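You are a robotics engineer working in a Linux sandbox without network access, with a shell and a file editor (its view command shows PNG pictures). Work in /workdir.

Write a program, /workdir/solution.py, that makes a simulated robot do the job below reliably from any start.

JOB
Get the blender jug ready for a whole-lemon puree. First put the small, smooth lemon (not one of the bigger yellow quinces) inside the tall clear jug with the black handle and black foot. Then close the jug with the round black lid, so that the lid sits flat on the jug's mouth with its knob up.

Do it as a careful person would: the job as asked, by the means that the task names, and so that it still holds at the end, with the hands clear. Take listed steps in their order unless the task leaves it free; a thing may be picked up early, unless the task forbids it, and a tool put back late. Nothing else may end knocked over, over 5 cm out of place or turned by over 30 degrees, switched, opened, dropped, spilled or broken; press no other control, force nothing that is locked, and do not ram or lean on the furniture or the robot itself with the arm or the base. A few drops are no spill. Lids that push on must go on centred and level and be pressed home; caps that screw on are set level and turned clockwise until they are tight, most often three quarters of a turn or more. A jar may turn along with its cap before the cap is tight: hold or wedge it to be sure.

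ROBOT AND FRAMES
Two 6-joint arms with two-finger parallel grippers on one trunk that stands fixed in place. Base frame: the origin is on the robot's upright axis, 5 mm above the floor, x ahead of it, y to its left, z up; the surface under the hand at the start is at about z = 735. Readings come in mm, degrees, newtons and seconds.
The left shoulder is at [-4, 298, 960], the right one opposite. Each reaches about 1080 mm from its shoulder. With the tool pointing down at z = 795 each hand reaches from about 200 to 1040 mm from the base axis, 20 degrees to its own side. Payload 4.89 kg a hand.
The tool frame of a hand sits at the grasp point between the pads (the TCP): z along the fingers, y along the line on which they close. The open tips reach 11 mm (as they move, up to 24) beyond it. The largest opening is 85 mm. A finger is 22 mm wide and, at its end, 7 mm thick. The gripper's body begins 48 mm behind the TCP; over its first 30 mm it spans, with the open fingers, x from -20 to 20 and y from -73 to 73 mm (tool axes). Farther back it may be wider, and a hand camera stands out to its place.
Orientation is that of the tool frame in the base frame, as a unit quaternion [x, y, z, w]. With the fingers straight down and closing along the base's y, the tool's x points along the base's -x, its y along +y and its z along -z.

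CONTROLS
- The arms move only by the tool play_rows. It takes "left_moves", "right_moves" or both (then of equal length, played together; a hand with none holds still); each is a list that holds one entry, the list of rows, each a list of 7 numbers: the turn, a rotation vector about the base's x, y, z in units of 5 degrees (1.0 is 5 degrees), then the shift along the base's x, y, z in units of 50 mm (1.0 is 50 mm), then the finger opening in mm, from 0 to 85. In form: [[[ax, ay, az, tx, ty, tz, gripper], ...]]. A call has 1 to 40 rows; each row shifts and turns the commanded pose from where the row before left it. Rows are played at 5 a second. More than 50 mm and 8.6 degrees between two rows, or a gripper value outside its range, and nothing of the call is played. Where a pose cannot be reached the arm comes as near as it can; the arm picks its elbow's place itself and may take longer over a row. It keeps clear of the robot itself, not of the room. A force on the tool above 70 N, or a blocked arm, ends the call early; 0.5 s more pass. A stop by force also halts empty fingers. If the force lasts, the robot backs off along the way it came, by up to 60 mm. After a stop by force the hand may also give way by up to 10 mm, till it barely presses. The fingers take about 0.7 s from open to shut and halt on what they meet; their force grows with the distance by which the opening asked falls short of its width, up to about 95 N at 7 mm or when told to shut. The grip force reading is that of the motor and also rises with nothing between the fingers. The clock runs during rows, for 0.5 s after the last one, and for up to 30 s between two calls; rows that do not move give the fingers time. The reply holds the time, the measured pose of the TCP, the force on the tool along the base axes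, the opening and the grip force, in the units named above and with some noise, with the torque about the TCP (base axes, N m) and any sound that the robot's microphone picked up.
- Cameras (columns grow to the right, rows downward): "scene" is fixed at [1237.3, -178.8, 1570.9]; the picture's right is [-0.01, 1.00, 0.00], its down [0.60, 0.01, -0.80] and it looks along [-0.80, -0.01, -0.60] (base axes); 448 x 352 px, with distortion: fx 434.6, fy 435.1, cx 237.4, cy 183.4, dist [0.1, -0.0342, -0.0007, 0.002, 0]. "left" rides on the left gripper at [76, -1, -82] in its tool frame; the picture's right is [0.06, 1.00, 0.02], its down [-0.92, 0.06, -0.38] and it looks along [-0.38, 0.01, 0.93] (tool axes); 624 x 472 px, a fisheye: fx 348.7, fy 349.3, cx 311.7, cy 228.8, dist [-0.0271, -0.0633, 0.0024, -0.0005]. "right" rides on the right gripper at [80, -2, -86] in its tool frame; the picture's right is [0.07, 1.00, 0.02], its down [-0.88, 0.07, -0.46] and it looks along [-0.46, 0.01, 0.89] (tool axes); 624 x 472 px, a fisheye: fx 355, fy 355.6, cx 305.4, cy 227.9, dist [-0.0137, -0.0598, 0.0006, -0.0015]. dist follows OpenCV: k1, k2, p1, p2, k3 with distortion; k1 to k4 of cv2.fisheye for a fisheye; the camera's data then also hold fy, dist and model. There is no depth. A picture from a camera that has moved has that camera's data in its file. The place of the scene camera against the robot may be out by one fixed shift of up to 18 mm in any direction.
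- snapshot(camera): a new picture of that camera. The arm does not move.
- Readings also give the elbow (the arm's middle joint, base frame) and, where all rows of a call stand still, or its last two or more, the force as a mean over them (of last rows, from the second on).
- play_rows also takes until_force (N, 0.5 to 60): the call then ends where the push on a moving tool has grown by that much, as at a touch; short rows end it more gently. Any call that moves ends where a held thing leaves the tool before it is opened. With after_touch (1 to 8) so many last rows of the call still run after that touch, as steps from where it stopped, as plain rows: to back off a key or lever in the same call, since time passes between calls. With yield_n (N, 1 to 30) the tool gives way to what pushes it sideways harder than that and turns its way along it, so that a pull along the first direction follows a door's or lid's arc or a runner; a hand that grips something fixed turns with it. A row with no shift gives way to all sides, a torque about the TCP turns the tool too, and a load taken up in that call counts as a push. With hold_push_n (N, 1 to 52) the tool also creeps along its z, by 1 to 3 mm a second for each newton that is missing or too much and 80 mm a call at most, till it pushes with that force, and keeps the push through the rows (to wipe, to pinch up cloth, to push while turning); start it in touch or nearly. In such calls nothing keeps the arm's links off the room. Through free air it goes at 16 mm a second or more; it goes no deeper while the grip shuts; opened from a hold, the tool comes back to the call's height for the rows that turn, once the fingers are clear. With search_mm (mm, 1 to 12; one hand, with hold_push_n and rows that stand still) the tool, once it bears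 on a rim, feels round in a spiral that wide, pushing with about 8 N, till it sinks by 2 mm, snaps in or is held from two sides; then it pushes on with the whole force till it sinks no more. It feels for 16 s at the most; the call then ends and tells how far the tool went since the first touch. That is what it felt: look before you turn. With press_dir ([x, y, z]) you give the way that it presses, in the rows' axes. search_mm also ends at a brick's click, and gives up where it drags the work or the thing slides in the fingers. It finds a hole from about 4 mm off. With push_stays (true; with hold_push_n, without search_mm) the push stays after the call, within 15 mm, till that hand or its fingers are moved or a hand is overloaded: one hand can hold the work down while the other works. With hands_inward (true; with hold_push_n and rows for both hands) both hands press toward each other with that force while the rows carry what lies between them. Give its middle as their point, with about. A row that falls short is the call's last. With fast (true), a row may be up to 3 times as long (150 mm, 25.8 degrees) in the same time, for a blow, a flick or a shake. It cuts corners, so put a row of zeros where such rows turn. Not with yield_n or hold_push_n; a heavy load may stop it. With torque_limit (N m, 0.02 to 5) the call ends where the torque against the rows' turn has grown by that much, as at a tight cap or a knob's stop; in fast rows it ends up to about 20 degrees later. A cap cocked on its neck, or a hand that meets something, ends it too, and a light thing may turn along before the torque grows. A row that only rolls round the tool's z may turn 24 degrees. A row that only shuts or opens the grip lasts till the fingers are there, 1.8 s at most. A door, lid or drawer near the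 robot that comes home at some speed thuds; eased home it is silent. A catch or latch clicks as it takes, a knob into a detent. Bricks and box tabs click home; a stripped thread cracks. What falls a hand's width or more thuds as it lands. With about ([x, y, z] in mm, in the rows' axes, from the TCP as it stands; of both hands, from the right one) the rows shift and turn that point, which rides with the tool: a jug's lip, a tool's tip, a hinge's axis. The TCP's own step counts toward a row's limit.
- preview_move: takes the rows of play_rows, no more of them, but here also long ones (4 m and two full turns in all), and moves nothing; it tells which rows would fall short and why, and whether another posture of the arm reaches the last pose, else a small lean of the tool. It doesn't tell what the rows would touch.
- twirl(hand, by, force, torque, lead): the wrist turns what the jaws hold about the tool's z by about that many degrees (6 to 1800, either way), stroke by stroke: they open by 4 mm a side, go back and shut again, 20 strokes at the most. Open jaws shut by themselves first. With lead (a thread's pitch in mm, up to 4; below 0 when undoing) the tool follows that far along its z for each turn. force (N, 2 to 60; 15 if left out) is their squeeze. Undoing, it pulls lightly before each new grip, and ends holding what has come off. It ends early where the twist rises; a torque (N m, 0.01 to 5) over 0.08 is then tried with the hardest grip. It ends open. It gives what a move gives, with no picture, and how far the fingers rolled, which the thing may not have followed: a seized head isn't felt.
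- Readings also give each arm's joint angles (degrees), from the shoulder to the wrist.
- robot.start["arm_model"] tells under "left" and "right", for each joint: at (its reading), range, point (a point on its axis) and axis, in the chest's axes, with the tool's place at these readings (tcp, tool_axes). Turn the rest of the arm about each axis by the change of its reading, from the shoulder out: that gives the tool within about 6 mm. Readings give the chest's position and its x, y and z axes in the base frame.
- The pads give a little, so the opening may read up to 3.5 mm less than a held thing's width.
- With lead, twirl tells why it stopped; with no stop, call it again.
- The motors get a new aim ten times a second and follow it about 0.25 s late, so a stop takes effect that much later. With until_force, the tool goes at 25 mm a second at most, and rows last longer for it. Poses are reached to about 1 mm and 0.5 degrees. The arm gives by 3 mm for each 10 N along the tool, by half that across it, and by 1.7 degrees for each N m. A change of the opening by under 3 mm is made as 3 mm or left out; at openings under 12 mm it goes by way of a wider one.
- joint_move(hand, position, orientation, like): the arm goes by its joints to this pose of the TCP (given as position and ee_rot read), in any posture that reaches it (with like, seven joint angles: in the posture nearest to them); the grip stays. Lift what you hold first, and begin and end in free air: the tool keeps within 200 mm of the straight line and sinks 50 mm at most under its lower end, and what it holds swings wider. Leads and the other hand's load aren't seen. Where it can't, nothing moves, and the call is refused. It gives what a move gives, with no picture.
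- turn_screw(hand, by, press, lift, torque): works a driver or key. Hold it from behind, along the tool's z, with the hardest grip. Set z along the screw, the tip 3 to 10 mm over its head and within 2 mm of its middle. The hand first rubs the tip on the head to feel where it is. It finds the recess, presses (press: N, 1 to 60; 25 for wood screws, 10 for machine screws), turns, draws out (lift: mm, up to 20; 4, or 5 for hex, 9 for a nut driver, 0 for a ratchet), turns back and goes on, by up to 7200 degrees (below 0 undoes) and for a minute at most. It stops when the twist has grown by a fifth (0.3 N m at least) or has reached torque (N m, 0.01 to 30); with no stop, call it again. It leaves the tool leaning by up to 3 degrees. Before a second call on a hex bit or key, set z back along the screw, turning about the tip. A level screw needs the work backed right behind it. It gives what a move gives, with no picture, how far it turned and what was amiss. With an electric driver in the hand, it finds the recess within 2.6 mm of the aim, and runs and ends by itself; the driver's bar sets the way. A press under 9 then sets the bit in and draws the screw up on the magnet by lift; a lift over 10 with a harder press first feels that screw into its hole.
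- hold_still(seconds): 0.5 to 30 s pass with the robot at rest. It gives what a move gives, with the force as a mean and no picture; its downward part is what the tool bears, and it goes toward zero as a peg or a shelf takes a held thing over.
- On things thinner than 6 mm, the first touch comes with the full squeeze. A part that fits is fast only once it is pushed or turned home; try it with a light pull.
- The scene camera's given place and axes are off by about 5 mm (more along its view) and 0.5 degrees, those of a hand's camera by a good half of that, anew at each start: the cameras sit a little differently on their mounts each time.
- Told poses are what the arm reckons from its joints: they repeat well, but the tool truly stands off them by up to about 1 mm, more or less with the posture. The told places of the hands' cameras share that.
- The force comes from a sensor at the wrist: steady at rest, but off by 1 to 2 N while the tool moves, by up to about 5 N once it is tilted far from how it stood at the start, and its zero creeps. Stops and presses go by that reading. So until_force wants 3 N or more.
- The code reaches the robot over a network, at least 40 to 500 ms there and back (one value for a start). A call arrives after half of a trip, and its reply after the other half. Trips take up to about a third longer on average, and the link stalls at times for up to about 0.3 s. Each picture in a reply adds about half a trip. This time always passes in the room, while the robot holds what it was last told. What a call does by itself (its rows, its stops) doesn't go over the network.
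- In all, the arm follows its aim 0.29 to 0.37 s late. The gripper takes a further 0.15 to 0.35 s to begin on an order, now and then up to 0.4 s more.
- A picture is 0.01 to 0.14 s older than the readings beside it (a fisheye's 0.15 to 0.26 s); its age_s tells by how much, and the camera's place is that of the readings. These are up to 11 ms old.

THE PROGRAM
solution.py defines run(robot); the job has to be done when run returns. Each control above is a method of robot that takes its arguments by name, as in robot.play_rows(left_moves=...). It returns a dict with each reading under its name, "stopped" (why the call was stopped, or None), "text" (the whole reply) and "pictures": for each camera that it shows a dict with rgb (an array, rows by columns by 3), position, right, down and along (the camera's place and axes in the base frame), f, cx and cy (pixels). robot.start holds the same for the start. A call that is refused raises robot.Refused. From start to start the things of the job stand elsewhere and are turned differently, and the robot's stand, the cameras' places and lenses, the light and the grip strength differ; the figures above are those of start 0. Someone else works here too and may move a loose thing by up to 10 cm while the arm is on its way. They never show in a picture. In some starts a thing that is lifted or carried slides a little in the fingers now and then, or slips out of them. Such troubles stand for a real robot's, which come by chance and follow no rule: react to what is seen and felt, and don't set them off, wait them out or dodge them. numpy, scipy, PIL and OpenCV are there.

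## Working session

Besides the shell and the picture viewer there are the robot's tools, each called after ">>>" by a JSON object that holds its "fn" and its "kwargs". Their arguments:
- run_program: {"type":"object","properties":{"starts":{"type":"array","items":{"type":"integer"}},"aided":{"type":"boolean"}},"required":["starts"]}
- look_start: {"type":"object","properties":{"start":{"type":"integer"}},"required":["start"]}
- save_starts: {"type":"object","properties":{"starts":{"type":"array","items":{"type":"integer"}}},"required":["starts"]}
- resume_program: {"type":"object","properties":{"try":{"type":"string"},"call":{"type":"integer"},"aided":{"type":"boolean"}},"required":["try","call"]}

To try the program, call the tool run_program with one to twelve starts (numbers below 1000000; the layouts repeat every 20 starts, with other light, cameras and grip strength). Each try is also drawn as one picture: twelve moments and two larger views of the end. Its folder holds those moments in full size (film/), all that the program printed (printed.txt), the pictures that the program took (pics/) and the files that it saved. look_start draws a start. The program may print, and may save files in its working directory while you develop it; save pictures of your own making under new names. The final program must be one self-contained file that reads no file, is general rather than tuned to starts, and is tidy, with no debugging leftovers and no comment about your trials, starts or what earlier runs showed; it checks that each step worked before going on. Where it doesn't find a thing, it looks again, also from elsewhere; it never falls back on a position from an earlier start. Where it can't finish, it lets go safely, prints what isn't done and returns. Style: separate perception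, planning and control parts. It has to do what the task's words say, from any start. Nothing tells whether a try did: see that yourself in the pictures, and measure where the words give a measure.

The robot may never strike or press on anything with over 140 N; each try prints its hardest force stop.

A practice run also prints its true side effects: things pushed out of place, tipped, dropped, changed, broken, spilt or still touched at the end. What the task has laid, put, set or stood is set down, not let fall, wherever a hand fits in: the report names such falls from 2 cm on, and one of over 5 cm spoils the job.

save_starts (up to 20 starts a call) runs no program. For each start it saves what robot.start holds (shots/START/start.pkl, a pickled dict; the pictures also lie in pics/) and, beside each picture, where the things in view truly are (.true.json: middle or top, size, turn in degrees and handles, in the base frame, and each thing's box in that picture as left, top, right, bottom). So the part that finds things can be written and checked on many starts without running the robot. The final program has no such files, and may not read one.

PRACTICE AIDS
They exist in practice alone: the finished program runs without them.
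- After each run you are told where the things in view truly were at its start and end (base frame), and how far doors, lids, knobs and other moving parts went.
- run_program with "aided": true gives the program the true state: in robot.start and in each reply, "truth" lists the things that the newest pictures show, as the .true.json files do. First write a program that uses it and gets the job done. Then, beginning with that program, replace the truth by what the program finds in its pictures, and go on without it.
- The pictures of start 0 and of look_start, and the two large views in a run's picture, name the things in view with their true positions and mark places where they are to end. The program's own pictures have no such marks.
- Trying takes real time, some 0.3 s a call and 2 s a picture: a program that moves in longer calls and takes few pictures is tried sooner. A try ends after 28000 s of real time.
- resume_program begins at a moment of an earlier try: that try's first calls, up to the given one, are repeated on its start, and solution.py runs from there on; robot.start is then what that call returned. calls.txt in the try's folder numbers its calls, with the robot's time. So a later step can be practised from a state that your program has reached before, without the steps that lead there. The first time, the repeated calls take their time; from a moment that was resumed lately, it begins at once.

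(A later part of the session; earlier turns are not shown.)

View /workdir/v/a.jpg

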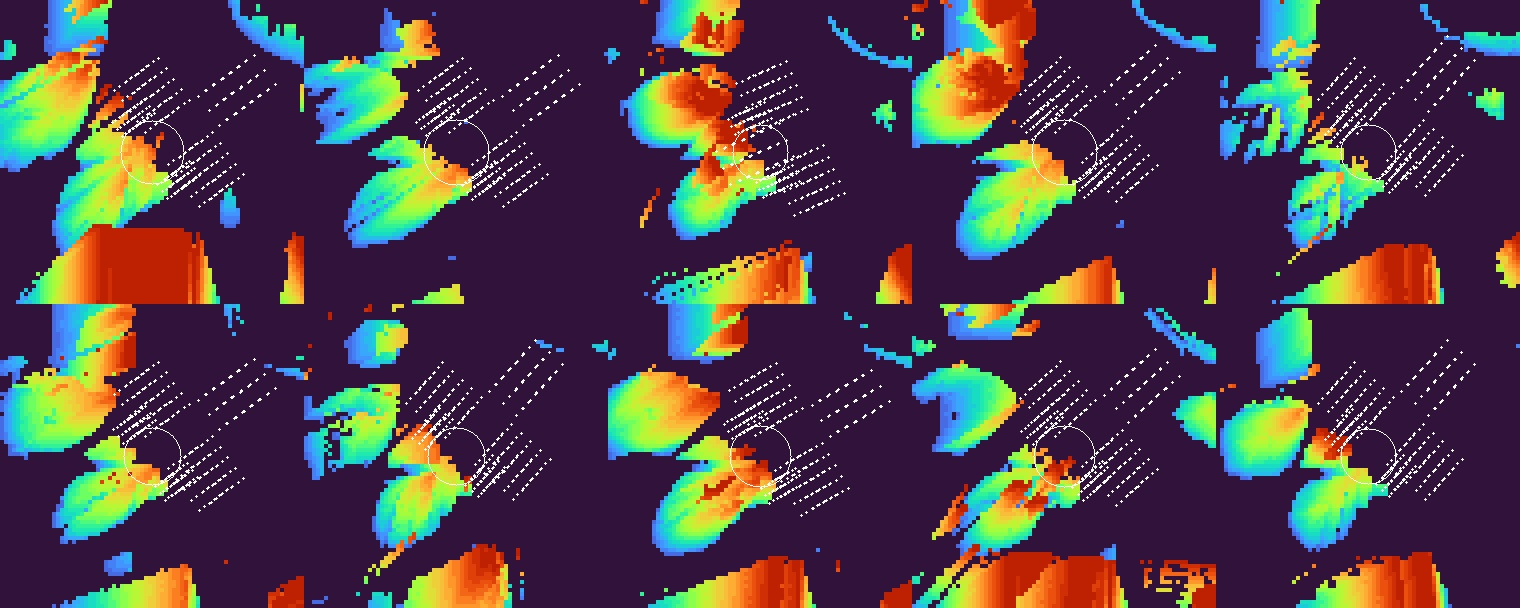

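```bash
cd /workdir && cat src/a_head.py && cat src/b_perception.py
```

```text
"""Put the lemon into the blender jug, then close the jug with its lid.

Lengths are in mm, angles in degrees and forces in N, all in the base frame
unless a name or a docstring says otherwise.
"""
from dataclasses import dataclass, field, replace
from functools import cached_property

import cv2
import numpy as np
from scipy import ndimage
from scipy.optimize import least_squares
from scipy.spatial import cKDTree
from scipy.spatial.transform import Rotation

HANDS = ("left", "right")
SIDE = {"left": 1, "right": -1}
OTHER = {"left": "right", "right": "left"}
UP = np.array([0.0, 0.0, 1.0])
FULL_OPENING = 85.0

# Proportions of the blender, in lid radii. They say where to start looking and feeling.
LID_EDGE_HEIGHT = 0.24   # the lid's edge above its underside
LID_HEIGHT = 0.53        # the knob's top above the underside
LID_PLUG_DEPTH = 0.165   # the part that enters the mouth
KNOB_WIDTH = 0.71
MOUTH_RADIUS = 0.94
JUG_HEIGHT = 2.77
FOOT_RADIUS = 0.69
FOOT_HEIGHT = 0.36
HUB_RADIUS = 0.39        # the steel disc in the jug's floor
LEMON_RADIUS = 0.42


def unit(vectors):
    vectors = np.asarray(vectors, float)
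    return vectors / np.maximum(np.linalg.norm(vectors, axis=-1, keepdims=True), 1e-9)


def heading(azimuth):
    """Level unit vector(s) at the given azimuth(s)."""
    angle = np.radians(azimuth)
    return np.stack([np.cos(angle), np.sin(angle), np.zeros_like(angle)], axis=-1)


def azimuth_of(vector):
    return float(np.degrees(np.arctan2(vector[1], vector[0])))


def at_height(point, height):
    return np.array([point[0], point[1], height], float)


def level_distance(a, b):
    return np.linalg.norm((np.asarray(a) - np.asarray(b))[..., :2], axis=-1)


def plane_axes(normal):
    """Two unit vectors (rows) across the normal."""
    first = unit(np.cross([0.0, 1.0, 0.0], normal))
    return np.array([first, np.cross(normal, first)])


def box_points(xs, ys, zs):
    return np.stack(np.meshgrid(xs, ys, zs, indexing="ij"), axis=-1).reshape(-1, 3).astype(float)


@dataclass
class Pose:
    position: np.ndarray
    rotation: Rotation

    def to_base(self, points):
        return self.position + self.rotation.apply(np.array(points, float))

    def to_tool(self, points):
        return self.rotation.inv().apply(np.asarray(points, float) - self.position)

    def shifted(self, shift):
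        return Pose(self.position + shift, self.rotation)

    def offset(self, tool_shift):
        return Pose(self.to_base(tool_shift), self.rotation)


def tip_reach(opening):
    """How far the finger tips stand out beyond the TCP; they swing on an arc."""
    return float(np.interp(opening, [0, 30, 50, 70, 85], [24, 23.5, 21.5, 17, 11]))


# ----------------------------------------------------------------------------
# Perception
# ----------------------------------------------------------------------------

class View:
    """A picture with its camera model. Layers are looked up by points in space."""

    def __init__(self, picture):
        self.rgb = cv2.GaussianBlur(np.asarray(picture["rgb"], np.float32), (0, 0), 0.7)
        self.position = np.array(picture["position"], float)
        self.axes = unit([picture["right"], picture["down"], picture["along"]])
        self.focal = np.array([picture["f"], picture.get("fy", picture["f"])])
        self.middle = np.array([picture["cx"], picture["cy"]])
        self.dist = np.r_[picture.get("dist", []), np.zeros(5)]
        self.fisheye = picture.get("model") == "fisheye"
        self.usable = np.ones(self.rgb.shape[:2], np.uint8)

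    def project(self, points):
        """Pixels of the points, and whether they lie inside the lens's field."""
        local = (np.asarray(points, float) - self.position) @ self.axes.T
        across = np.maximum(np.hypot(local[..., 0], local[..., 1]), 1e-9)
        angle = np.arctan2(across, local[..., 2])
        limit = 1.05 if self.fisheye else 0.75
        way = local[..., :2] / across[..., None]
        theta = np.minimum(angle, limit + 0.15)[..., None]
        if self.fisheye:
            ideal = way * theta * np.polyval([*self.dist[3::-1], 1], theta ** 2)
        else:
            k1, k2, p1, p2, k3 = self.dist[:5]
            flat, r2 = way * np.tan(theta), np.tan(theta) ** 2
            ideal = (flat * (np.polyval([k3, k2, k1, 1], r2) + 2 * (flat @ [p2, p1])[..., None])
                     + r2 * [p2, p1])
        return ideal * self.focal + self.middle, angle < limit

    def hide(self, points):
        """Rule out the part of the picture that a convex body covers."""
        hull = cv2.convexHull(np.round(self.project(points)[0]).astype(np.int32))
        cv2.fillConvexPoly(self.usable, hull, 0)
        cv2.polylines(self.usable, [hull], True, 0, 24)

    def hide_gripper(self, tool, opening):
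        pad, tip = opening / 2, tip_reach(opening)
        for side in (-1, 1):
            finger = box_points([-11, 11], [side * pad, side * (pad + 8)], [tip, tip - 38])
            pivot = box_points([-15, 15], [side * (pad + 33)], [tip - 45, tip - 58])
            root = box_points([-20, 20], [side * 8, side * 73], [-70])
            self.hide(tool.to_base(np.vstack([finger, pivot])))
            self.hide(tool.to_base(np.vstack([finger[1::2], pivot, root])))
        self.hide(tool.to_base(box_points([-20, 20], [-40, 0, 40], [-60, -80])))

    def sample(self, layer, points):
        """The named layer at the points, NaN where they are not in view."""
        pixels, in_field = self.project(points)
        shape = pixels.shape[:-1]
        pixels = pixels.astype(np.float32).reshape(-1, shape[-1], 2)
        image = getattr(self, layer)
        values = cv2.remap(image, pixels, None, cv2.INTER_LINEAR, borderMode=cv2.BORDER_REPLICATE)
        values = values.reshape(shape + image.shape[2:])
        usable = cv2.remap(self.usable, pixels, None, cv2.INTER_NEAREST).reshape(shape)
        values[(usable == 0) | ~in_field] = np.nan
        return values

    @cached_property
    def brightness(self):
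        """About 1 on the light worktop, whatever the exposure."""
        value = self.rgb.max(axis=2)
        return value / np.float32(max(np.percentile(value, 88), 1.0))

    @cached_property
    def black(self):
        saturation = np.ptp(self.rgb, axis=2) / (self.rgb.max(axis=2) + 60)
        return np.clip((0.68 - self.brightness) / 0.25, 0, 1) * np.clip((0.32 - saturation) / 0.14, 0, 1)

    @cached_property
    def whiteness(self):
        return self.rgb.min(axis=2) * self.brightness / np.maximum(self.rgb.max(axis=2), 1)

    @cached_property
    def shade(self):
        """Steps up by the same amount behind tinted glass, on any background."""
        return -np.log(self.rgb.mean(axis=2) + 15)

    @cached_property
    def green(self):
        return np.maximum(np.log((self.rgb[..., 1] + 25) / (self.rgb[..., 0] + 25)) - 0.07, 0)

    @cached_property
    def yellow(self):
        ratio = np.log((self.rgb[..., :2].min(axis=2) + 25) / (self.rgb[..., 2] + 25))
        return np.clip(ratio - 3.5 * self.green, -0.1, 1.3)


def mount_error(sightings):
    """How far (tool axes) a hand camera truly sits from its told place, seen from the open finger pads.

    Each sighting is a view, the tool's pose and the opening.
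    """
    def contrast(errors):
        best = 0.0
        for view, tool, opening in sightings:
            face, back, tip = opening / 2, opening / 2 + 7.5, tip_reach(opening) - 0.7
            edges = [([10, face + 1.5, tip], [10, back - 1.5, tip], [0.85, 0, 0.55]),
                     ([8, face, tip], [-10, face, tip], [0, -1, 0]),
                     ([-12, face, tip - 3], [-12, face, tip - 28], [0, -1, 0]),
                     ([10, back, tip - 2], [10, back, tip - 7], [0, 1, 0])]
            shades = []
            for gap in (-0.6, 0.6):
                points = np.vstack([(np.linspace(a, b, 6) + gap * np.array(outward)) * [1, side, 1]
                                    for a, b, outward in edges for side in (-1, 1)])
                shades.append(view.sample("shade", tool.to_base(points) - tool.rotation.apply(errors)[:, None]))
            best = np.fmax(best, shades[0] - shades[1])
        return np.tanh(best).mean(axis=1)

    error = np.zeros(3)
    for span, count in ((12.0, 25), (2.0, 17)):
        errors = error + box_points(*[np.linspace(-span, span, count)] * 3)
        scores = contrast(errors)
        error = errors[np.argmax(scores)]
    return error if scores.max() > 0.35 else np.zeros(3)


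@dataclass
class Disc:
    """A circle in space: the lid's edge or the jug's mouth."""
    centre: np.ndarray
    radius: float
    slope: np.ndarray = field(default_factory=lambda: np.zeros(2))
    support: float = 0.0

    @property
    def normal(self):
        return unit([*self.slope, 1.0])

    @property
    def tilt(self):
        return np.degrees(np.arctan(np.linalg.norm(self.slope)))

    def outline(self, eye, count=120):
        outward = heading(np.arange(count) * 360 / count)[:, :2] @ plane_axes(self.normal)
        return self.centre + self.radius * outward, outward

    def misfit(self, eye, rays):
        depth = (self.centre - eye) @ self.normal / (rays @ self.normal)
        return np.linalg.norm(eye + depth[:, None] * rays - self.centre, axis=1) - self.radius

    def changed(self, change):
        return Disc(self.centre + change[:3], self.radius + change[3], self.slope + change[4:])


@dataclass
class Ball:
    """A fruit."""
    centre: np.ndarray
    radius: float
    support: float = 0.0

    def outline(self, eye, count=72):
        sight = self.centre - eye
        ratio = min(self.radius ** 2 / (sight @ sight), 0.9)
        outward = heading(np.arange(count) * 360 / count)[:, :2] @ plane_axes(unit(sight))
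        return self.centre - ratio * sight + self.radius * np.sqrt(1 - ratio) * outward, outward

    def misfit(self, eye, rays):
        return np.linalg.norm(np.cross(rays, self.centre - eye), axis=1) - self.radius

    def changed(self, change):
        return Ball(self.centre + change[:3], self.radius + change[3])


@dataclass(frozen=True)
class Edge:
    """How an outline shows: a layer that is higher inside by at least a step.

    A walled outline is hidden wherever the eye looks at the wall below it from outside.
    """
    layer: str
    step: float
    roughness: float
    walled: bool = False


LID_EDGE = Edge("shade", 0.15, 0.8)
GLASS_EDGE = Edge("shade", 0.02, 0.8, walled=True)
FRUIT_EDGE = Edge("yellow", 0.07, 1.3)


def edge_rays(view, shape, edge, reach):
    """Rays to the steps found across the shape's outline, and how many places were in view."""
    points, outward = shape.outline(view.position)
    pixel = np.linalg.norm(shape.centre - view.position) / view.focal[0]
    count = int(np.ceil(max(2 * reach / pixel, 4))) + 3
    offsets = np.arange(-count, count + 1) * pixel / 2
    along = unit(np.roll(points, 1, axis=0) - np.roll(points, -1, axis=0))
    probes = points[:, None] + offsets[:, None] * outward[:, None]
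    profile = np.mean([view.sample(edge.layer, probes + k * pixel * along[:, None])
                       for k in (-1.5, 0, 1.5)], axis=0)
    seen = ~np.isnan(profile).any(axis=1)
    if edge.walled:
        seen &= np.sum((view.position - points) * outward, axis=1) < 0
    steps, offsets = profile[seen, :-6] - profile[seen, 6:], offsets[3:-3]
    best = np.argmax(steps, axis=1)
    rows, inner = np.arange(len(best)), np.clip(best, 1, len(offsets) - 2)
    before, peak, after = (steps[rows, inner + k] for k in (-1, 0, 1))
    place = offsets[inner] + pixel / 4 * (before - after) / np.minimum(before - 2 * peak + after, -1e-6)
    found = (best == inner) & (peak > edge.step)
    hits = points[seen] + place[:, None] * outward[seen]
    return unit(hits[found] - view.position), int(seen.sum())


def fit_outline(shape, views, edge, leeway, reaches=(6.0, 3.0, 2.0)):
    """Fit a shape to its outline in the views. Leeway says how sure each parameter already is."""
    leeway = np.asarray(leeway, float)
    scales = [max(edge.roughness, 0.8 * np.linalg.norm(shape.centre - v.position) / v.focal[0])
              for v in views]
    change, fitted = np.zeros(len(leeway)), shape
    for reach in reaches:
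        found = [edge_rays(view, fitted, edge, reach) for view in views]

        def misfits(candidate):
            return np.concatenate([candidate.misfit(view.position, rays) / scale
                                   for view, (rays, _), scale in zip(views, found, scales)])

        def residuals(trial):
            errors = misfits(shape.changed(trial * leeway))
            return np.r_[np.sign(errors) * np.sqrt(np.log1p(errors ** 2)), trial]

        change = least_squares(residuals, change, max_nfev=30).x
        fitted = shape.changed(change * leeway)
    in_view = max(sum(count for _, count in found), 0.35 * len(shape.outline(views[0].position)[0]))
    return replace(fitted, support=float(np.sum(np.abs(misfits(fitted)) < 1.5) / in_view))


def search_circle(view, edge, centre, normal, radii, window):
    """The best circle in a plane within a window round the centre: (centre, radius, score)."""
    cell = max(1.0, np.linalg.norm(centre - view.position) / view.focal[0])
    half = int((window + max(radii)) / cell) + 3
    steps = np.arange(-half, half + 1) * cell
    grid = np.stack(np.meshgrid(steps, steps, indexing="ij"), axis=-1)
    points = centre + grid @ plane_axes(normal)
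    image = ndimage.gaussian_filter(view.sample(edge.layer, points), 1.0, truncate=2.0)
    slopes = np.nan_to_num(np.array(np.gradient(image)))
    slopes /= np.linalg.norm(slopes, axis=0) + edge.step / 2
    distance = np.linalg.norm(grid, axis=-1)
    best = (centre, radii[0], -1.0)
    for radius in radii:
        crop = slice(half - int(radius / cell) - 2, half + int(radius / cell) + 3)
        ring = np.maximum(1 - np.abs(distance[crop, crop] - radius) / cell, 0)
        kernel = -unit(grid[crop, crop]) * (ring / ring.sum())[..., None]
        score = sum(cv2.filter2D(slopes[k], -1, kernel[..., k], borderType=cv2.BORDER_CONSTANT)
                    for k in range(2))
        score[distance > window] = -1
        at = np.unravel_index(np.argmax(score), score.shape)
        if score[at] > best[2]:
            best = (points[at], float(radius), float(score[at]))
    return best


class PlanView:
    """A level grid on which the layers of several views are merged."""

    def __init__(self, low, high, cell):
        self.cell = cell
        xs, ys = (np.arange(a, b, cell) for a, b in zip(low[:2], high[:2]))
        self.points = box_points(xs, ys, [0]).reshape(len(xs), len(ys), 3)

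    def merge(self, views, layer, height):
        """The layer at that height; steep and near views count most. NaN where unseen."""
        points = self.points + height * UP
        total, weights = 0.0, 0.0
        for view in views:
            values = view.sample(layer, points)
            distance = np.linalg.norm(points - view.position, axis=-1)
            weight = ~np.isnan(values) * ((view.position[2] - height) / distance) ** 4 / distance
            total, weights = total + weight * np.nan_to_num(values), weights + weight
        return np.where(weights > 0, total / np.maximum(weights, 1e-30), np.nan)

    def ring_mean(self, image, inner, outer, facing=None):
        """The mean over a ring round each cell, or over the sixth of it at an azimuth."""
        steps = np.arange(-int(outer / self.cell), int(outer / self.cell) + 1) * self.cell
        offsets = box_points(steps, steps, [0]).reshape(len(steps), len(steps), 3)
        distance = np.linalg.norm(offsets, axis=-1)
        kernel = ((distance >= inner) & (distance <= outer)).astype(float)
        if facing is not None:
            kernel *= unit(offsets) @ heading(facing) > 0.86
        seen = cv2.filter2D(1.0 - np.isnan(image), -1, kernel)
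        total = cv2.filter2D(np.nan_to_num(image), -1, kernel)
        return np.where(seen > 0.5 * kernel.sum(), total / np.maximum(seen, 1), np.nan)

    def peaks(self, score, height, spacing, least):
        """Local maxima as (point, score), best first."""
        score = np.nan_to_num(score)
        tops = (score == ndimage.maximum_filter(score, int(2 * spacing / self.cell))) & (score > least)
        return sorted(zip(self.points[tops] + height * UP, score[tops]), key=lambda peak: -peak[1])


def worktop_plan():
    return PlanView((150, -900), (1200, 900), 5.0)


def local_plan(centre, half_width):
    return PlanView(centre - half_width, centre + half_width, 4.0)


def best_views(views, shape, count):
    """The views that show the shape most fully and steeply."""
    def quality(view):
        seen = np.mean(~np.isnan(view.sample("shade", shape.outline(view.position)[0])))
        return seen ** 3 * unit(view.position - shape.centre)[2]
    return sorted(views, key=quality, reverse=True)[:count]


def inside_values(view, shape, layer, extent=0.85):
    """The layer's values over the face of a shape."""
    points, _ = shape.outline(view.position)
    middle = points.mean(axis=0)
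    shares = extent * np.sqrt(np.linspace(0.01, 1, 24))
    values = view.sample(layer, middle + shares[:, None, None] * (points - middle))
    values = values[~np.isnan(values)]
    return values if len(values) else np.zeros(1)


def is_lid(views, disc):
    return (disc.support > 0.55 and 55 < disc.radius < 95
            and max(inside_values(view, disc, "black").mean() for view in views) > 0.7)


def find_lid(views, heights):
    """Sweep level planes through the views for the plainest black disc."""
    plan, guesses = worktop_plan(), []
    for height in heights:
        black = plan.merge(views, "black", height)
        for radius in (63.0, 71.0, 79.0):
            score = plan.ring_mean(black, 0, radius - 4) - plan.ring_mean(black, radius + 4, radius + 22)
            guesses += [(value, Disc(point, radius)) for point, value in plan.peaks(score, height, 60, 0.4)]
    guesses.sort(key=lambda guess: -guess[0])
    tried, lids = [], []
    for value, guess in guesses:
        if len(tried) < 6 and all(np.linalg.norm(guess.centre - other) > 50 for other in tried):
            tried.append(guess.centre)
            nearest = best_views(views, guess, 4)
            disc = fit_outline(guess, nearest, LID_EDGE, [30, 30, 40, 15, 0, 0], (14.0, 8.0, 4.0))
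            if is_lid(nearest, disc):
                lids.append((value * disc.support, disc))
    return max(lids, key=lambda lid: lid[0])[1] if lids else None


def find_jug_feet(views, worktop, lid_radius, plan):
    """Places, best first, where a dark ring with a steel middle stands on the worktop."""
    height, foot, hub = worktop + FOOT_HEIGHT * lid_radius, FOOT_RADIUS * lid_radius, HUB_RADIUS * lid_radius
    bright, white = (plan.merge(views, layer, height) for layer in ("brightness", "whiteness"))
    middle, sectors = plan.ring_mean(white, 0, 0.9 * hub), []
    for facing in np.arange(0.0, 360.0, 60.0):
        darker = (plan.ring_mean(bright, 1.2 * foot, 1.6 * foot, facing)
                  - plan.ring_mean(bright, 1.15 * hub, 0.95 * foot, facing))
        whiter = middle - plan.ring_mean(white, 1.15 * hub, 0.95 * foot, facing)
        sectors.append(np.nan_to_num(np.minimum(darker, whiter)))
    score = np.sort(sectors, axis=0)[:4].mean(axis=0)
    return plan.peaks(score, height, 60, 0.04)[:3]


def measure_disc(views, guess, edge, window):
    """Place, height and size of a level circle from views taken side by side."""
    radii = np.arange(0.82 * guess.radius, 1.18 * guess.radius, 1.0)
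    circles = [search_circle(view, edge, guess.centre, UP, radii, window) for view in views]
    centre, radius = cross_circles(views, circles)
    if abs(centre[2] - guess.centre[2]) > 60:
        return replace(guess, support=0.0)
    return fit_outline(Disc(centre, radius), views, edge, [10, 10, 15, 5, 0, 0], (2.5, 1.5))


def cross_circles(views, circles):
    """The centre where the sights to the circles cross, and the radius at that distance."""
    across = [np.eye(3) - np.outer(*[unit(circle[0] - view.position)] * 2) for view, circle in zip(views, circles)]
    centre = np.linalg.lstsq(sum(across), sum(a @ view.position for a, view in zip(across, views)), rcond=None)[0]
    radii = [radius * np.linalg.norm(centre - view.position) / np.linalg.norm(point - view.position)
             for view, (point, radius, _) in zip(views, circles)]
    return centre, float(np.median(radii))


def track_disc(view, disc, edge, window=130.0):
    """Where a level circle of known height and size is now."""
    centre, _, _ = search_circle(view, edge, disc.centre, UP, disc.radius * np.array([0.98, 1, 1.02]), window)
    found = fit_outline(Disc(centre, disc.radius), [view], edge, [10, 10, 0, 1, 0, 0], (2.5, 1.5))
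    return replace(found, radius=disc.radius)


def fit_tilted_lid(views, guess):
    """The place and tilt of the lid's edge, whose size is known."""
    return fit_outline(guess, views, LID_EDGE, [10, 10, 6, 0.2, 0.15, 0.15], (14.0, 8.0, 4.0, 2.0))


def blemishes(view, ball):
    """The shares of a fruit's face that are dark like a quince's calyx, and that leaves cover."""
    bright, leafy = inside_values(view, ball, "brightness", 0.8), inside_values(view, ball, "green", 0.8) > 0
    dark = bright < 0.62 * np.percentile(bright, 80)
    return float(np.mean(dark & ~leafy)), float(np.mean(dark & leafy))


def find_fruit(views, worktop, plan):
    """Round yellow things that lie on the worktop."""
    height, fruit = worktop + 32.0, []
    yellow = plan.merge(views, "yellow", height)
    score = plan.ring_mean(yellow, 0, 24) - np.nanmedian(yellow)
    for point, _ in plan.peaks(score, height, 22, 0.1)[:24]:
        view = best_views(views, Ball(point, 36.0), 1)[0]
        centre, radius, _ = search_circle(view, FRUIT_EDGE, point, unit(view.position - point),
                                          np.arange(20.0, 50.0, 1.5), 24.0)
        ball = fit_outline(Ball(centre, radius), [view], FRUIT_EDGE, [10, 10, 0, 5], (4.0, 3.0))
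        sight = ball.centre - view.position
        scale = (view.position[2] - worktop) / (-sight[2] + ball.radius)
        fruit.append(Ball(view.position + scale * sight, scale * ball.radius, ball.support))
    fruit.sort(key=lambda ball: -ball.support)
    return [ball for i, ball in enumerate(fruit) if ball.support > 0.45
            and all(level_distance(ball.centre, other.centre) > 25 for other in fruit[:i])]


def measure_ball(views, guess):
    """Place and size of a fruit from views taken side by side."""
    radii = np.arange(0.7 * guess.radius, 1.5 * guess.radius, 1.0)
    circles = [search_circle(view, FRUIT_EDGE, guess.centre, unit(view.position - guess.centre), radii, 25.0)
               for view in views]
    centre, radius = cross_circles(views, circles)
    if np.linalg.norm(centre - guess.centre) > 80:
        return replace(guess, support=0.0)
    return fit_outline(Ball(centre, radius), views, FRUIT_EDGE, [10, 10, 15, 5], (4.0, 3.0))


def track_ball(view, ball, window):
    """Where a fruit of known size is now, across the line of sight."""
    sight = unit(view.position - ball.centre)
    centre, radius, _ = search_circle(view, FRUIT_EDGE, ball.centre, sight,
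                                      ball.radius * np.arange(0.94, 1.1, 0.03), window)
    found = fit_outline(Ball(centre, radius), [view], FRUIT_EDGE, [3, 3, 3, 3], (4.0, 3.0))
    shift = found.centre - ball.centre
    return Ball(found.centre - (shift @ sight) * sight, ball.radius, found.support)


def leaves_came_along(before, after):
    """Whether leaves kept their place in the picture while the hand moved."""
    first, second = ((view.green > 0.1) & (view.brightness < 0.6) & (view.usable > 0) for view in (before, after))
    return first.sum() > 1000 and np.sum(first & second) > 0.7 * np.sum(first | second)


def clutter_points(views, ball, worktop):
    """Points round a fruit that look like something other than bare wood from every side."""
    steps = np.arange(-150.0, 151.0, 4.0)
    points = box_points(steps, steps, np.arange(16.0, 120.0, 4.0)) + at_height(ball.centre, worktop)
    points = points.reshape(len(steps), -1, 3)
    votes, free = 0, False
    for view in views:
        yellow, bright = view.sample("yellow", points), view.sample("brightness", points)
        if np.isnan(yellow).all():
            continue
        odd = (np.abs(yellow - np.nanmedian(yellow)) > 0.3) | (bright < 0.5 * np.nanmedian(bright))
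        odd |= view.sample("green", points) > 0.03
        sights = points - view.position
        on_fruit = ball.misfit(view.position, unit(sights).reshape(-1, 3)).reshape(odd.shape) < 3
        on_fruit &= ~(view.sample("green", points) > 0.03)
        behind = np.linalg.norm(sights, axis=-1) > np.linalg.norm(ball.centre - view.position)
        votes = votes + (odd & ~on_fruit)
        free = free | (~np.isnan(yellow) & np.where(on_fruit, ~behind, ~odd))
    return points[(votes >= 2) & ~free & (np.linalg.norm(points - ball.centre, axis=-1) > ball.radius)]
```

```bash
cd /workdir && cat src/c_planning.py && ls dev runs && cat dev/base.py dev/data.py dev/t1.py dev/t2.py dev/t3.py
```

```text
# ----------------------------------------------------------------------------
# Planning
# ----------------------------------------------------------------------------

LEMON_IN_TOOL = np.array([0.0, 0.0, 9.0])
APPROACH = 100.0


class Chain:
    """One arm's kinematics, to tell what it reaches with room to spare in every joint."""

    def __init__(self, start, hand):
        model = start["arm_model"][hand]
        origin, frame = np.array(start["chest position"], float), np.array(start["chest axes"], float)
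        used = np.linalg.norm(model["axis"], axis=1) > 0.5
        self.rest = np.radians(model["at"])[used]
        self.limits = np.radians(np.array(model["range"])[used] + [7, -7]).T
        self.points = origin + np.array(model["point"])[used] @ frame
        self.axes = unit(np.array(model["axis"])[used] @ frame)
        self.tool = Pose(origin + np.array(model["tcp"]) @ frame,
                         Rotation.from_matrix((np.array(model["tool_axes"]) @ frame).T))
        self.shoulder = self.points[0]

    def forward(self, joints):
        """The tool's pose and the Jacobian, with lengths in units of 300 mm."""
        turn, shift, points, axes = np.eye(3), np.zeros(3), [], []
        steps = Rotation.from_rotvec(self.axes * (joints - self.rest)[:, None]).as_matrix()
        for point, axis, step in zip(self.points, self.axes, steps):
            points.append(turn @ point + shift)
            axes.append(turn @ axis)
            shift, turn = shift + turn @ (point - step @ point), turn @ step
        tool = Pose(turn @ self.tool.position + shift, Rotation.from_matrix(turn) * self.tool.rotation)
        return tool, np.hstack([np.cross(axes, tool.position - points) / 300, axes]).T

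    def reaches(self, *poses):
        joints = self.rest
        for pose in poses:
            for _ in range(40):
                tool, jacobian = self.forward(joints)
                error = np.r_[(pose.position - tool.position) / 300,
                              (pose.rotation * tool.rotation.inv()).as_rotvec()]
                if np.linalg.norm(error) < 2e-3:
                    break
                step = np.linalg.solve(jacobian.T @ jacobian + 1e-3 * np.eye(len(joints)), jacobian.T @ error)
                joints = np.clip(joints + step / max(1, np.abs(step).max() / 0.3), *self.limits)
            else:
                return False
        return True


def tool_rotation(azimuth=180.0, lean=0.0):
    """Fingers down and closing along a level line, the camera toward the azimuth, the wrist leaning that way."""
    return Rotation.from_euler("ZY", [azimuth - 180, 180 - lean], degrees=True)


def turn_between(start, end, share):
    """A rotation on the way from start to end that never winds the wrist past half a turn."""
    rest = tool_rotation()
    first, last = ((rotation * rest.inv()).as_rotvec() for rotation in (start, end))
    return Rotation.from_rotvec(first + share * (last - first)) * rest


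def homeward(chain, point):
    return azimuth_of(chain.shoulder - point)


def poses_over(chain, target, offsets, most_lean=48):
    """Poses at the offsets (tool axes) from a target, as upright as the arm's reach allows, or None."""
    for lean in range(0, most_lean + 1, 4):
        poses = [Pose(target, tool_rotation(homeward(chain, target), lean)).offset(shift) for shift in offsets]
        if chain.reaches(*poses):
            return poses
    return None


def lean_for_column(chain, point, heights, most_lean=24):
    """The least lean with which the arm goes straight down over a point, or None."""
    for lean in range(0, most_lean + 1, 4):
        rotation = tool_rotation(homeward(chain, point), lean)
        if chain.reaches(*(Pose(at_height(point, height), rotation) for height in heights)):
            return lean
    return None


def hand_parts(opening, closed):
    """Points (tool frame) on the fingers, open and closed, and on the rest of the hand."""
    tip, parts = tip_reach(closed), []
    for side in (-1, 1):
        pads = box_points([-11, 0, 11], side * np.linspace(closed / 2, opening / 2 + 8, 3), tip - np.arange(0, 41, 8))
        links = box_points([-17, 0, 17], side * np.linspace(20, 72, 5), np.arange(-30, -80, -12))
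        parts += [pads, links]
    camera = box_points(np.arange(35, 96, 12), [-18, 0, 18], [-68, -85, -102])
    plug = box_points([-40, -55, -70], [-18, 0, 18], [-75, -90, -105])
    wrist = np.vstack([45 * heading(np.arange(0.0, 360.0, 45.0)) - back * UP for back in range(80, 260, 25)])
    return parts + [camera, plug, wrist]


def jug_points(mouth, worktop):
    rim, _ = mouth.outline(mouth.centre, 48)
    return np.vstack([rim - drop * UP for drop in np.arange(0, mouth.centre[2] - worktop, 10)])


def clearest_grasp(chain, poses, parts, obstacles, floor):
    """The reachable grasp whose hand keeps clearest of the obstacles on its way in, or None."""
    tree = cKDTree(obstacles)
    swept = [np.vstack([part - back * UP for back in (0, 20, 45)]) for part in parts]

    def cost(pose):
        total = 0.0
        for part in swept:
            points = pose.to_base(part)
            gaps = np.minimum(tree.query(points, distance_upper_bound=40)[0], 40)
            total += np.exp(-gaps.min() / 8) + 3 * np.mean(np.exp(-gaps / 8)) + max(floor - points[:, 2].min(), 0)
        camera_side, _, fingers = pose.rotation.as_matrix().T
        twist = 1 - unit(camera_side[:2]) @ heading(homeward(chain, pose.position))[:2]
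        return total + 0.1 * twist + 0.5 * (1 + fingers[2])

    for pose in sorted(poses, key=cost):
        unwound = (pose.rotation * tool_rotation().inv()).magnitude() < np.radians(150)
        if unwound and chain.reaches(pose.offset([0, 0, -APPROACH]), pose):
            return pose
    return None


def lemon_opening(lemon):
    return min(FULL_OPENING, 2 * lemon.radius + 13)


def plan_lemon_grasp(chain, lemon, obstacles, worktop):
    poses = [Pose(lemon.centre + abs(lean) / 15 * UP, tool_rotation(azimuth, lean)).offset(-LEMON_IN_TOOL)
             for azimuth in range(0, 360, 6) for lean in (0, 16, 32, -32)]
    parts = hand_parts(lemon_opening(lemon), 2 * lemon.radius - 5)
    return clearest_grasp(chain, poses, parts, obstacles, worktop + 4)


def knob_opening(lid):
    return min(FULL_OPENING, KNOB_WIDTH * lid.radius + 18)


def knob_top(lid):
    return lid.centre + (LID_HEIGHT - LID_EDGE_HEIGHT) * lid.radius * lid.normal


def levelling(disc):
    """The rotation that makes a disc level."""
    return Rotation.from_rotvec(unit(np.cross(disc.normal, UP)) * np.radians(disc.tilt))


def plan_lid_grasp(chain, lid, least_lean, obstacles, worktop):
    """The hand leans on the knob at least as much as it must over the jug."""
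    poses = [Pose(knob_top(lid), levelling(lid).inv() * tool_rotation(azimuth, lean))
             for azimuth in range(0, 360, 10) for lean in range(least_lean, 25, 8)]
    parts = hand_parts(knob_opening(lid), KNOB_WIDTH * lid.radius)
    return clearest_grasp(chain, poses, parts, obstacles, worktop)


def seated_lid(mouth, lid):
    """Where the lid's edge is when the lid sits on the mouth."""
    return Disc(mouth.centre + (LID_EDGE_HEIGHT - LID_PLUG_DEPTH) * lid.radius * UP, lid.radius)


def entry_depth(mouth, opening, lean):
    """How far below the rim the TCP may go before the finger links or the camera near the glass."""
    room = mouth.radius - 4.5 - opening / 2
    links = np.interp(room, [12, 22, 31, 37, 42], [0, 12, 21, 27, 40])
    camera = 68 * np.cos(np.radians(lean)) - 95 * np.sin(np.radians(lean)) - 14
    return float(min(links, camera))


def handover_rotations(giver):
    """Two hands that face each other with their closing lines crossed: (giver's, taker's)."""
    side = SIDE[giver]
    return (tool_rotation(-90 * side, -70),
            Rotation.from_euler("x", 70 * side, degrees=True) * tool_rotation())


dev:
base.py
cam.py
crop.py
data.py
e1.py
e2.py
e3.py
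e4.py
e5.py
kin.py
mont.py
t1.py
t2.py
t3.py

runs:
002_start0
003_start0
004_start0
004_start13
006_start1
006_start11
006_start13
006_start15
006_start18
006_start19
006_start2
006_start3
006_start4
006_start8
007_start18
007_start19
007_start2
import pickle
import numpy as np
from scipy.spatial.transform import Rotation as Rot

DOWN = Rot.from_quat([0, 1, 0, 0])
def down(yaw=0.0):
    return Rot.from_euler('z', yaw, degrees=True) * DOWN

class Ctl:
    def __init__(s, robot):
        s.r = robot; s.last = robot.start; s.grip = {h: s.last[h+'_opening'] for h in ('left','right')}
        s.grip = {h: min(85, v) if s.last[h+'_finger_force'] < 5 else 0 for h, v in s.grip.items()}
        s.n = 0; s.truth = {}
        s.note(robot.start)
    def note(s, rep):
        for t in rep.get('truth', []) or []:
            if isinstance(t, dict): s.truth[t['name']] = t
    def pos(s, h): return np.array(s.last[h + '_position'], float)
    def rot(s, h): return Rot.from_quat(s.last[h + '_ee_rot'])
    def move(s, h, p=None, R=None, grip=None, step=40., turn=8., settle=0, **kw):
        if grip is not None: s.grip[h] = grip
        d = np.zeros(3) if p is None else np.array(p, float) - s.pos(h)
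        w = np.zeros(3) if R is None else (R * s.rot(h).inv()).as_rotvec(degrees=True)
        n = int(max(1, np.ceil(np.linalg.norm(d) / step), np.ceil(np.linalg.norm(w) / turn)))
        rows = [[*(w / n / 5), *(d / n / 50), s.grip[h]]] * n + [[0]*6+[s.grip[h]]]*settle
        rows = [[float(x) for x in r] for r in rows]
        for i in range(0, len(rows), 40):
            s.last = s.r.play_rows(**{h + '_moves': [rows[i:i + 40]]}, **kw)
            s.note(s.last)
            if s.last['stopped']: break
        print(h, 'to', None if p is None else np.round(p, 1), 'at', s.pos(h), 'F', s.last[h + '_contact_force'], 'open', s.last[h + '_opening'], s.last[h + '_finger_force'], 'stop', s.last['stopped'], 't', s.last['t'], [ (k,s.last[k]) for k in s.last if 'sound' in k or 'hear' in k])
        return s.last
    def snap(s, cam, tag=''):
        rep = s.r.snapshot(camera=cam); s.note(rep)
        pic = rep['pictures'][cam]
        pickle.dump({'pic': pic, 'truth': rep.get('truth'), 'state': {k: v for k, v in s.last.items() if k not in ('pictures', 'truth')}}, open(f'snap_{s.n:02d}_{cam}_{tag}.pkl', 'wb')); s.n += 1
        return pic
import pickle,glob,json,numpy as np
def truth(n):
    d={}
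    for c in ('scene','left','right'):
        for t in json.load(open(f'/workdir/shots/{n%20}/pics/000_{c}.true.json'))['things']: d[t['name']]=t
    J=d['blender jug']; a=np.radians(J['yaw'])
    p=np.array(J['centre'])-(J['size'][0]-J['size'][1]*1.025)/2*np.array([np.cos(a),np.sin(a),0]); p[2]=J['foot_top_z'][1]
    return dict(jug=p,jr=J['size'][1]/2,z0=J['foot_top_z'][0],lid=np.array(d['blender lid']['centre']),lr=d['blender lid']['size'][1]/2,lemon=np.array(d['lemon']['centre']),r=d['lemon']['size'][0]/2,s=J['size'][2]/220)
def snaps(run,tag):
    return [(f.split('_')[-2],pickle.load(open(f,'rb'))) for f in sorted(glob.glob(f'/workdir/runs/{run}/snap*_{tag}.pkl'))]
def start(n): return pickle.load(open(f'/workdir/shots/{n}/start.pkl','rb'))
S6=[1,2,3,4,8,11,13,15,18,19]
import sys,time,glob; sys.path.insert(0,'/workdir/dev')
from data import *
exec(''.join(open(f).read() for f in sorted(glob.glob('/workdir/src/[a-e]_*.py'))))
np.set_printoptions(precision=1,suppress=True)
from t1 import *
def toolof(st,h): return Pose(np.array(st[h+'_position']),Rotation.from_quat(st[h+'_ee_rot']))
def calib(s,run):
    st=start(s); E={}
    for h in HANDS:
        S=[(View(st['pictures'][h]),toolof(st,h),st[h+'_opening'])]+[(View(d['pic']),toolof(d['state'],h),d['state'][h+'_opening']) for hh,d in snaps(run,'survey') if hh==h]
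        E[h]=mount_error(S)
    return E
def svc(run,tag,E):
    out=[]
    for h,d in snaps(run,tag):
        v=View(d['pic']); t=toolof(d['state'],h); v.position+=t.rotation.apply(E[h]); v.hide_gripper(t,d['state'][h+'_opening']); v.tool=t; v.truth={t['name']:t for t in d['truth']}; out.append(v)
    return out
if __name__=='__main__':
  A=[]
  for s in S6:
    T=truth(s); run=f'006_start{s}'; t=time.time(); E=calib(s,run); t=time.time()-t
    J=svc(run,'jug',E)
    m=fit_outline(Disc(T['jug'],T['jr']+1.3),J,GLASS_EDGE,[10,10,15,5,0,0],(3,2,1.5))
    hub=fit_outline(Disc(T['jug']-[0,0,195*T['s']],30*T['s']),J,Edge('brightness',0.05,.8),[10,10,15,5,0,0],(5,3,2))
    foot=fit_outline(Disc(T['jug']-[0,0,195*T['s']],52*T['s']),J,Edge('shade',0.1,.8),[10,10,15,5,0,0],(5,3,2))
    b=measure_ball(svc(run,'lem',E)[:2],Ball(T['lemon'],T['r']))
    A.append(np.r_[E['left'],E['right'],m.centre-T['jug'],b.centre-T['lemon']])
    print(s,E['left'],E['right'],'mouth',m.centre-T['jug'],round(m.radius-T['jr'],1),'lemon',b.centre-T['lemon'],'hub',np.array([hub.centre[2]-T['z0'],hub.radius,foot.centre[2]-T['z0'],foot.radius])/T['s'])
    if s in(4,8,2,15):
        l=measure_disc(svc(run,'lid',E)[:2],Disc(T['lid'],T['lr']),LID_EDGE,40); print('     lid',l.centre-T['lid'],l.radius-T['lr'],l.support,(l.centre[2]-T['z0'])/l.radius)
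  print(np.mean(A,0),np.std(A,0),t)
from t2 import *
ims=[]
for s in S6:
    T=truth(s); run=f'006_start{s}'; E=calib(s,run); S=svc(run,'survey',E); R=T['lr']+1.7
    feet=find_jug_feet(S,T['z0'],R,worktop_plan())
    V=svc(run,'lem',E)[:2]; b=measure_ball(V,Ball(T['lemon'],T['r'])); t=time.time()
    P=clutter_points(V+best_views(S,b,3),b,T['z0']); ch=Chain(start(s),'right')
    g=plan_lemon_grasp(ch,b,P,T['z0']); x,_,z=g.rotation.as_matrix().T
    H=svc(run,'held',E)
    print(s,'feet',[(int(level_distance(p,T['jug'])),round(float(v),2)) for p,v in feet],'from az',round(azimuth_of(-z)),'cam',round(azimuth_of(x)),'lean',round(np.degrees(np.arccos(-z[2]))),'t',round(time.time()-t,1),'blem',np.array(blemishes(V[0],b))*100,'r',round(b.radius/R,3),'along',leaves_came_along(H[0],H[1]),'held',[round(track_ball(v,Ball(v.tool.to_base([0,0,8]),b.radius),15).support,2) for v in H])
    im=np.zeros((76,76)); q=np.round((P[:,:2]-b.centre[:2]+150)/4).astype(int); np.maximum.at(im,(q[:,0],q[:,1]),P[:,2]-T['z0'])
    im=cv2.resize(cv2.applyColorMap((im*2).astype(np.uint8),cv2.COLORMAP_TURBO),None,fx=4,fy=4,interpolation=0); cv2.circle(im,(152,152),int(b.radius),(255,255,255),1)
    for part in hand_parts(lemon_opening(b),2*b.radius-5)[:5]:
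        for p in g.to_base(part)-b.centre: cv2.circle(im,(int(p[1]+152),int(p[0]+152)),1,(255,255,255),-1)
    ims.append(im)
cv2.imwrite('/workdir/v/a.jpg',np.vstack([np.hstack(ims[:5]),np.hstack(ims[5:])]))
```

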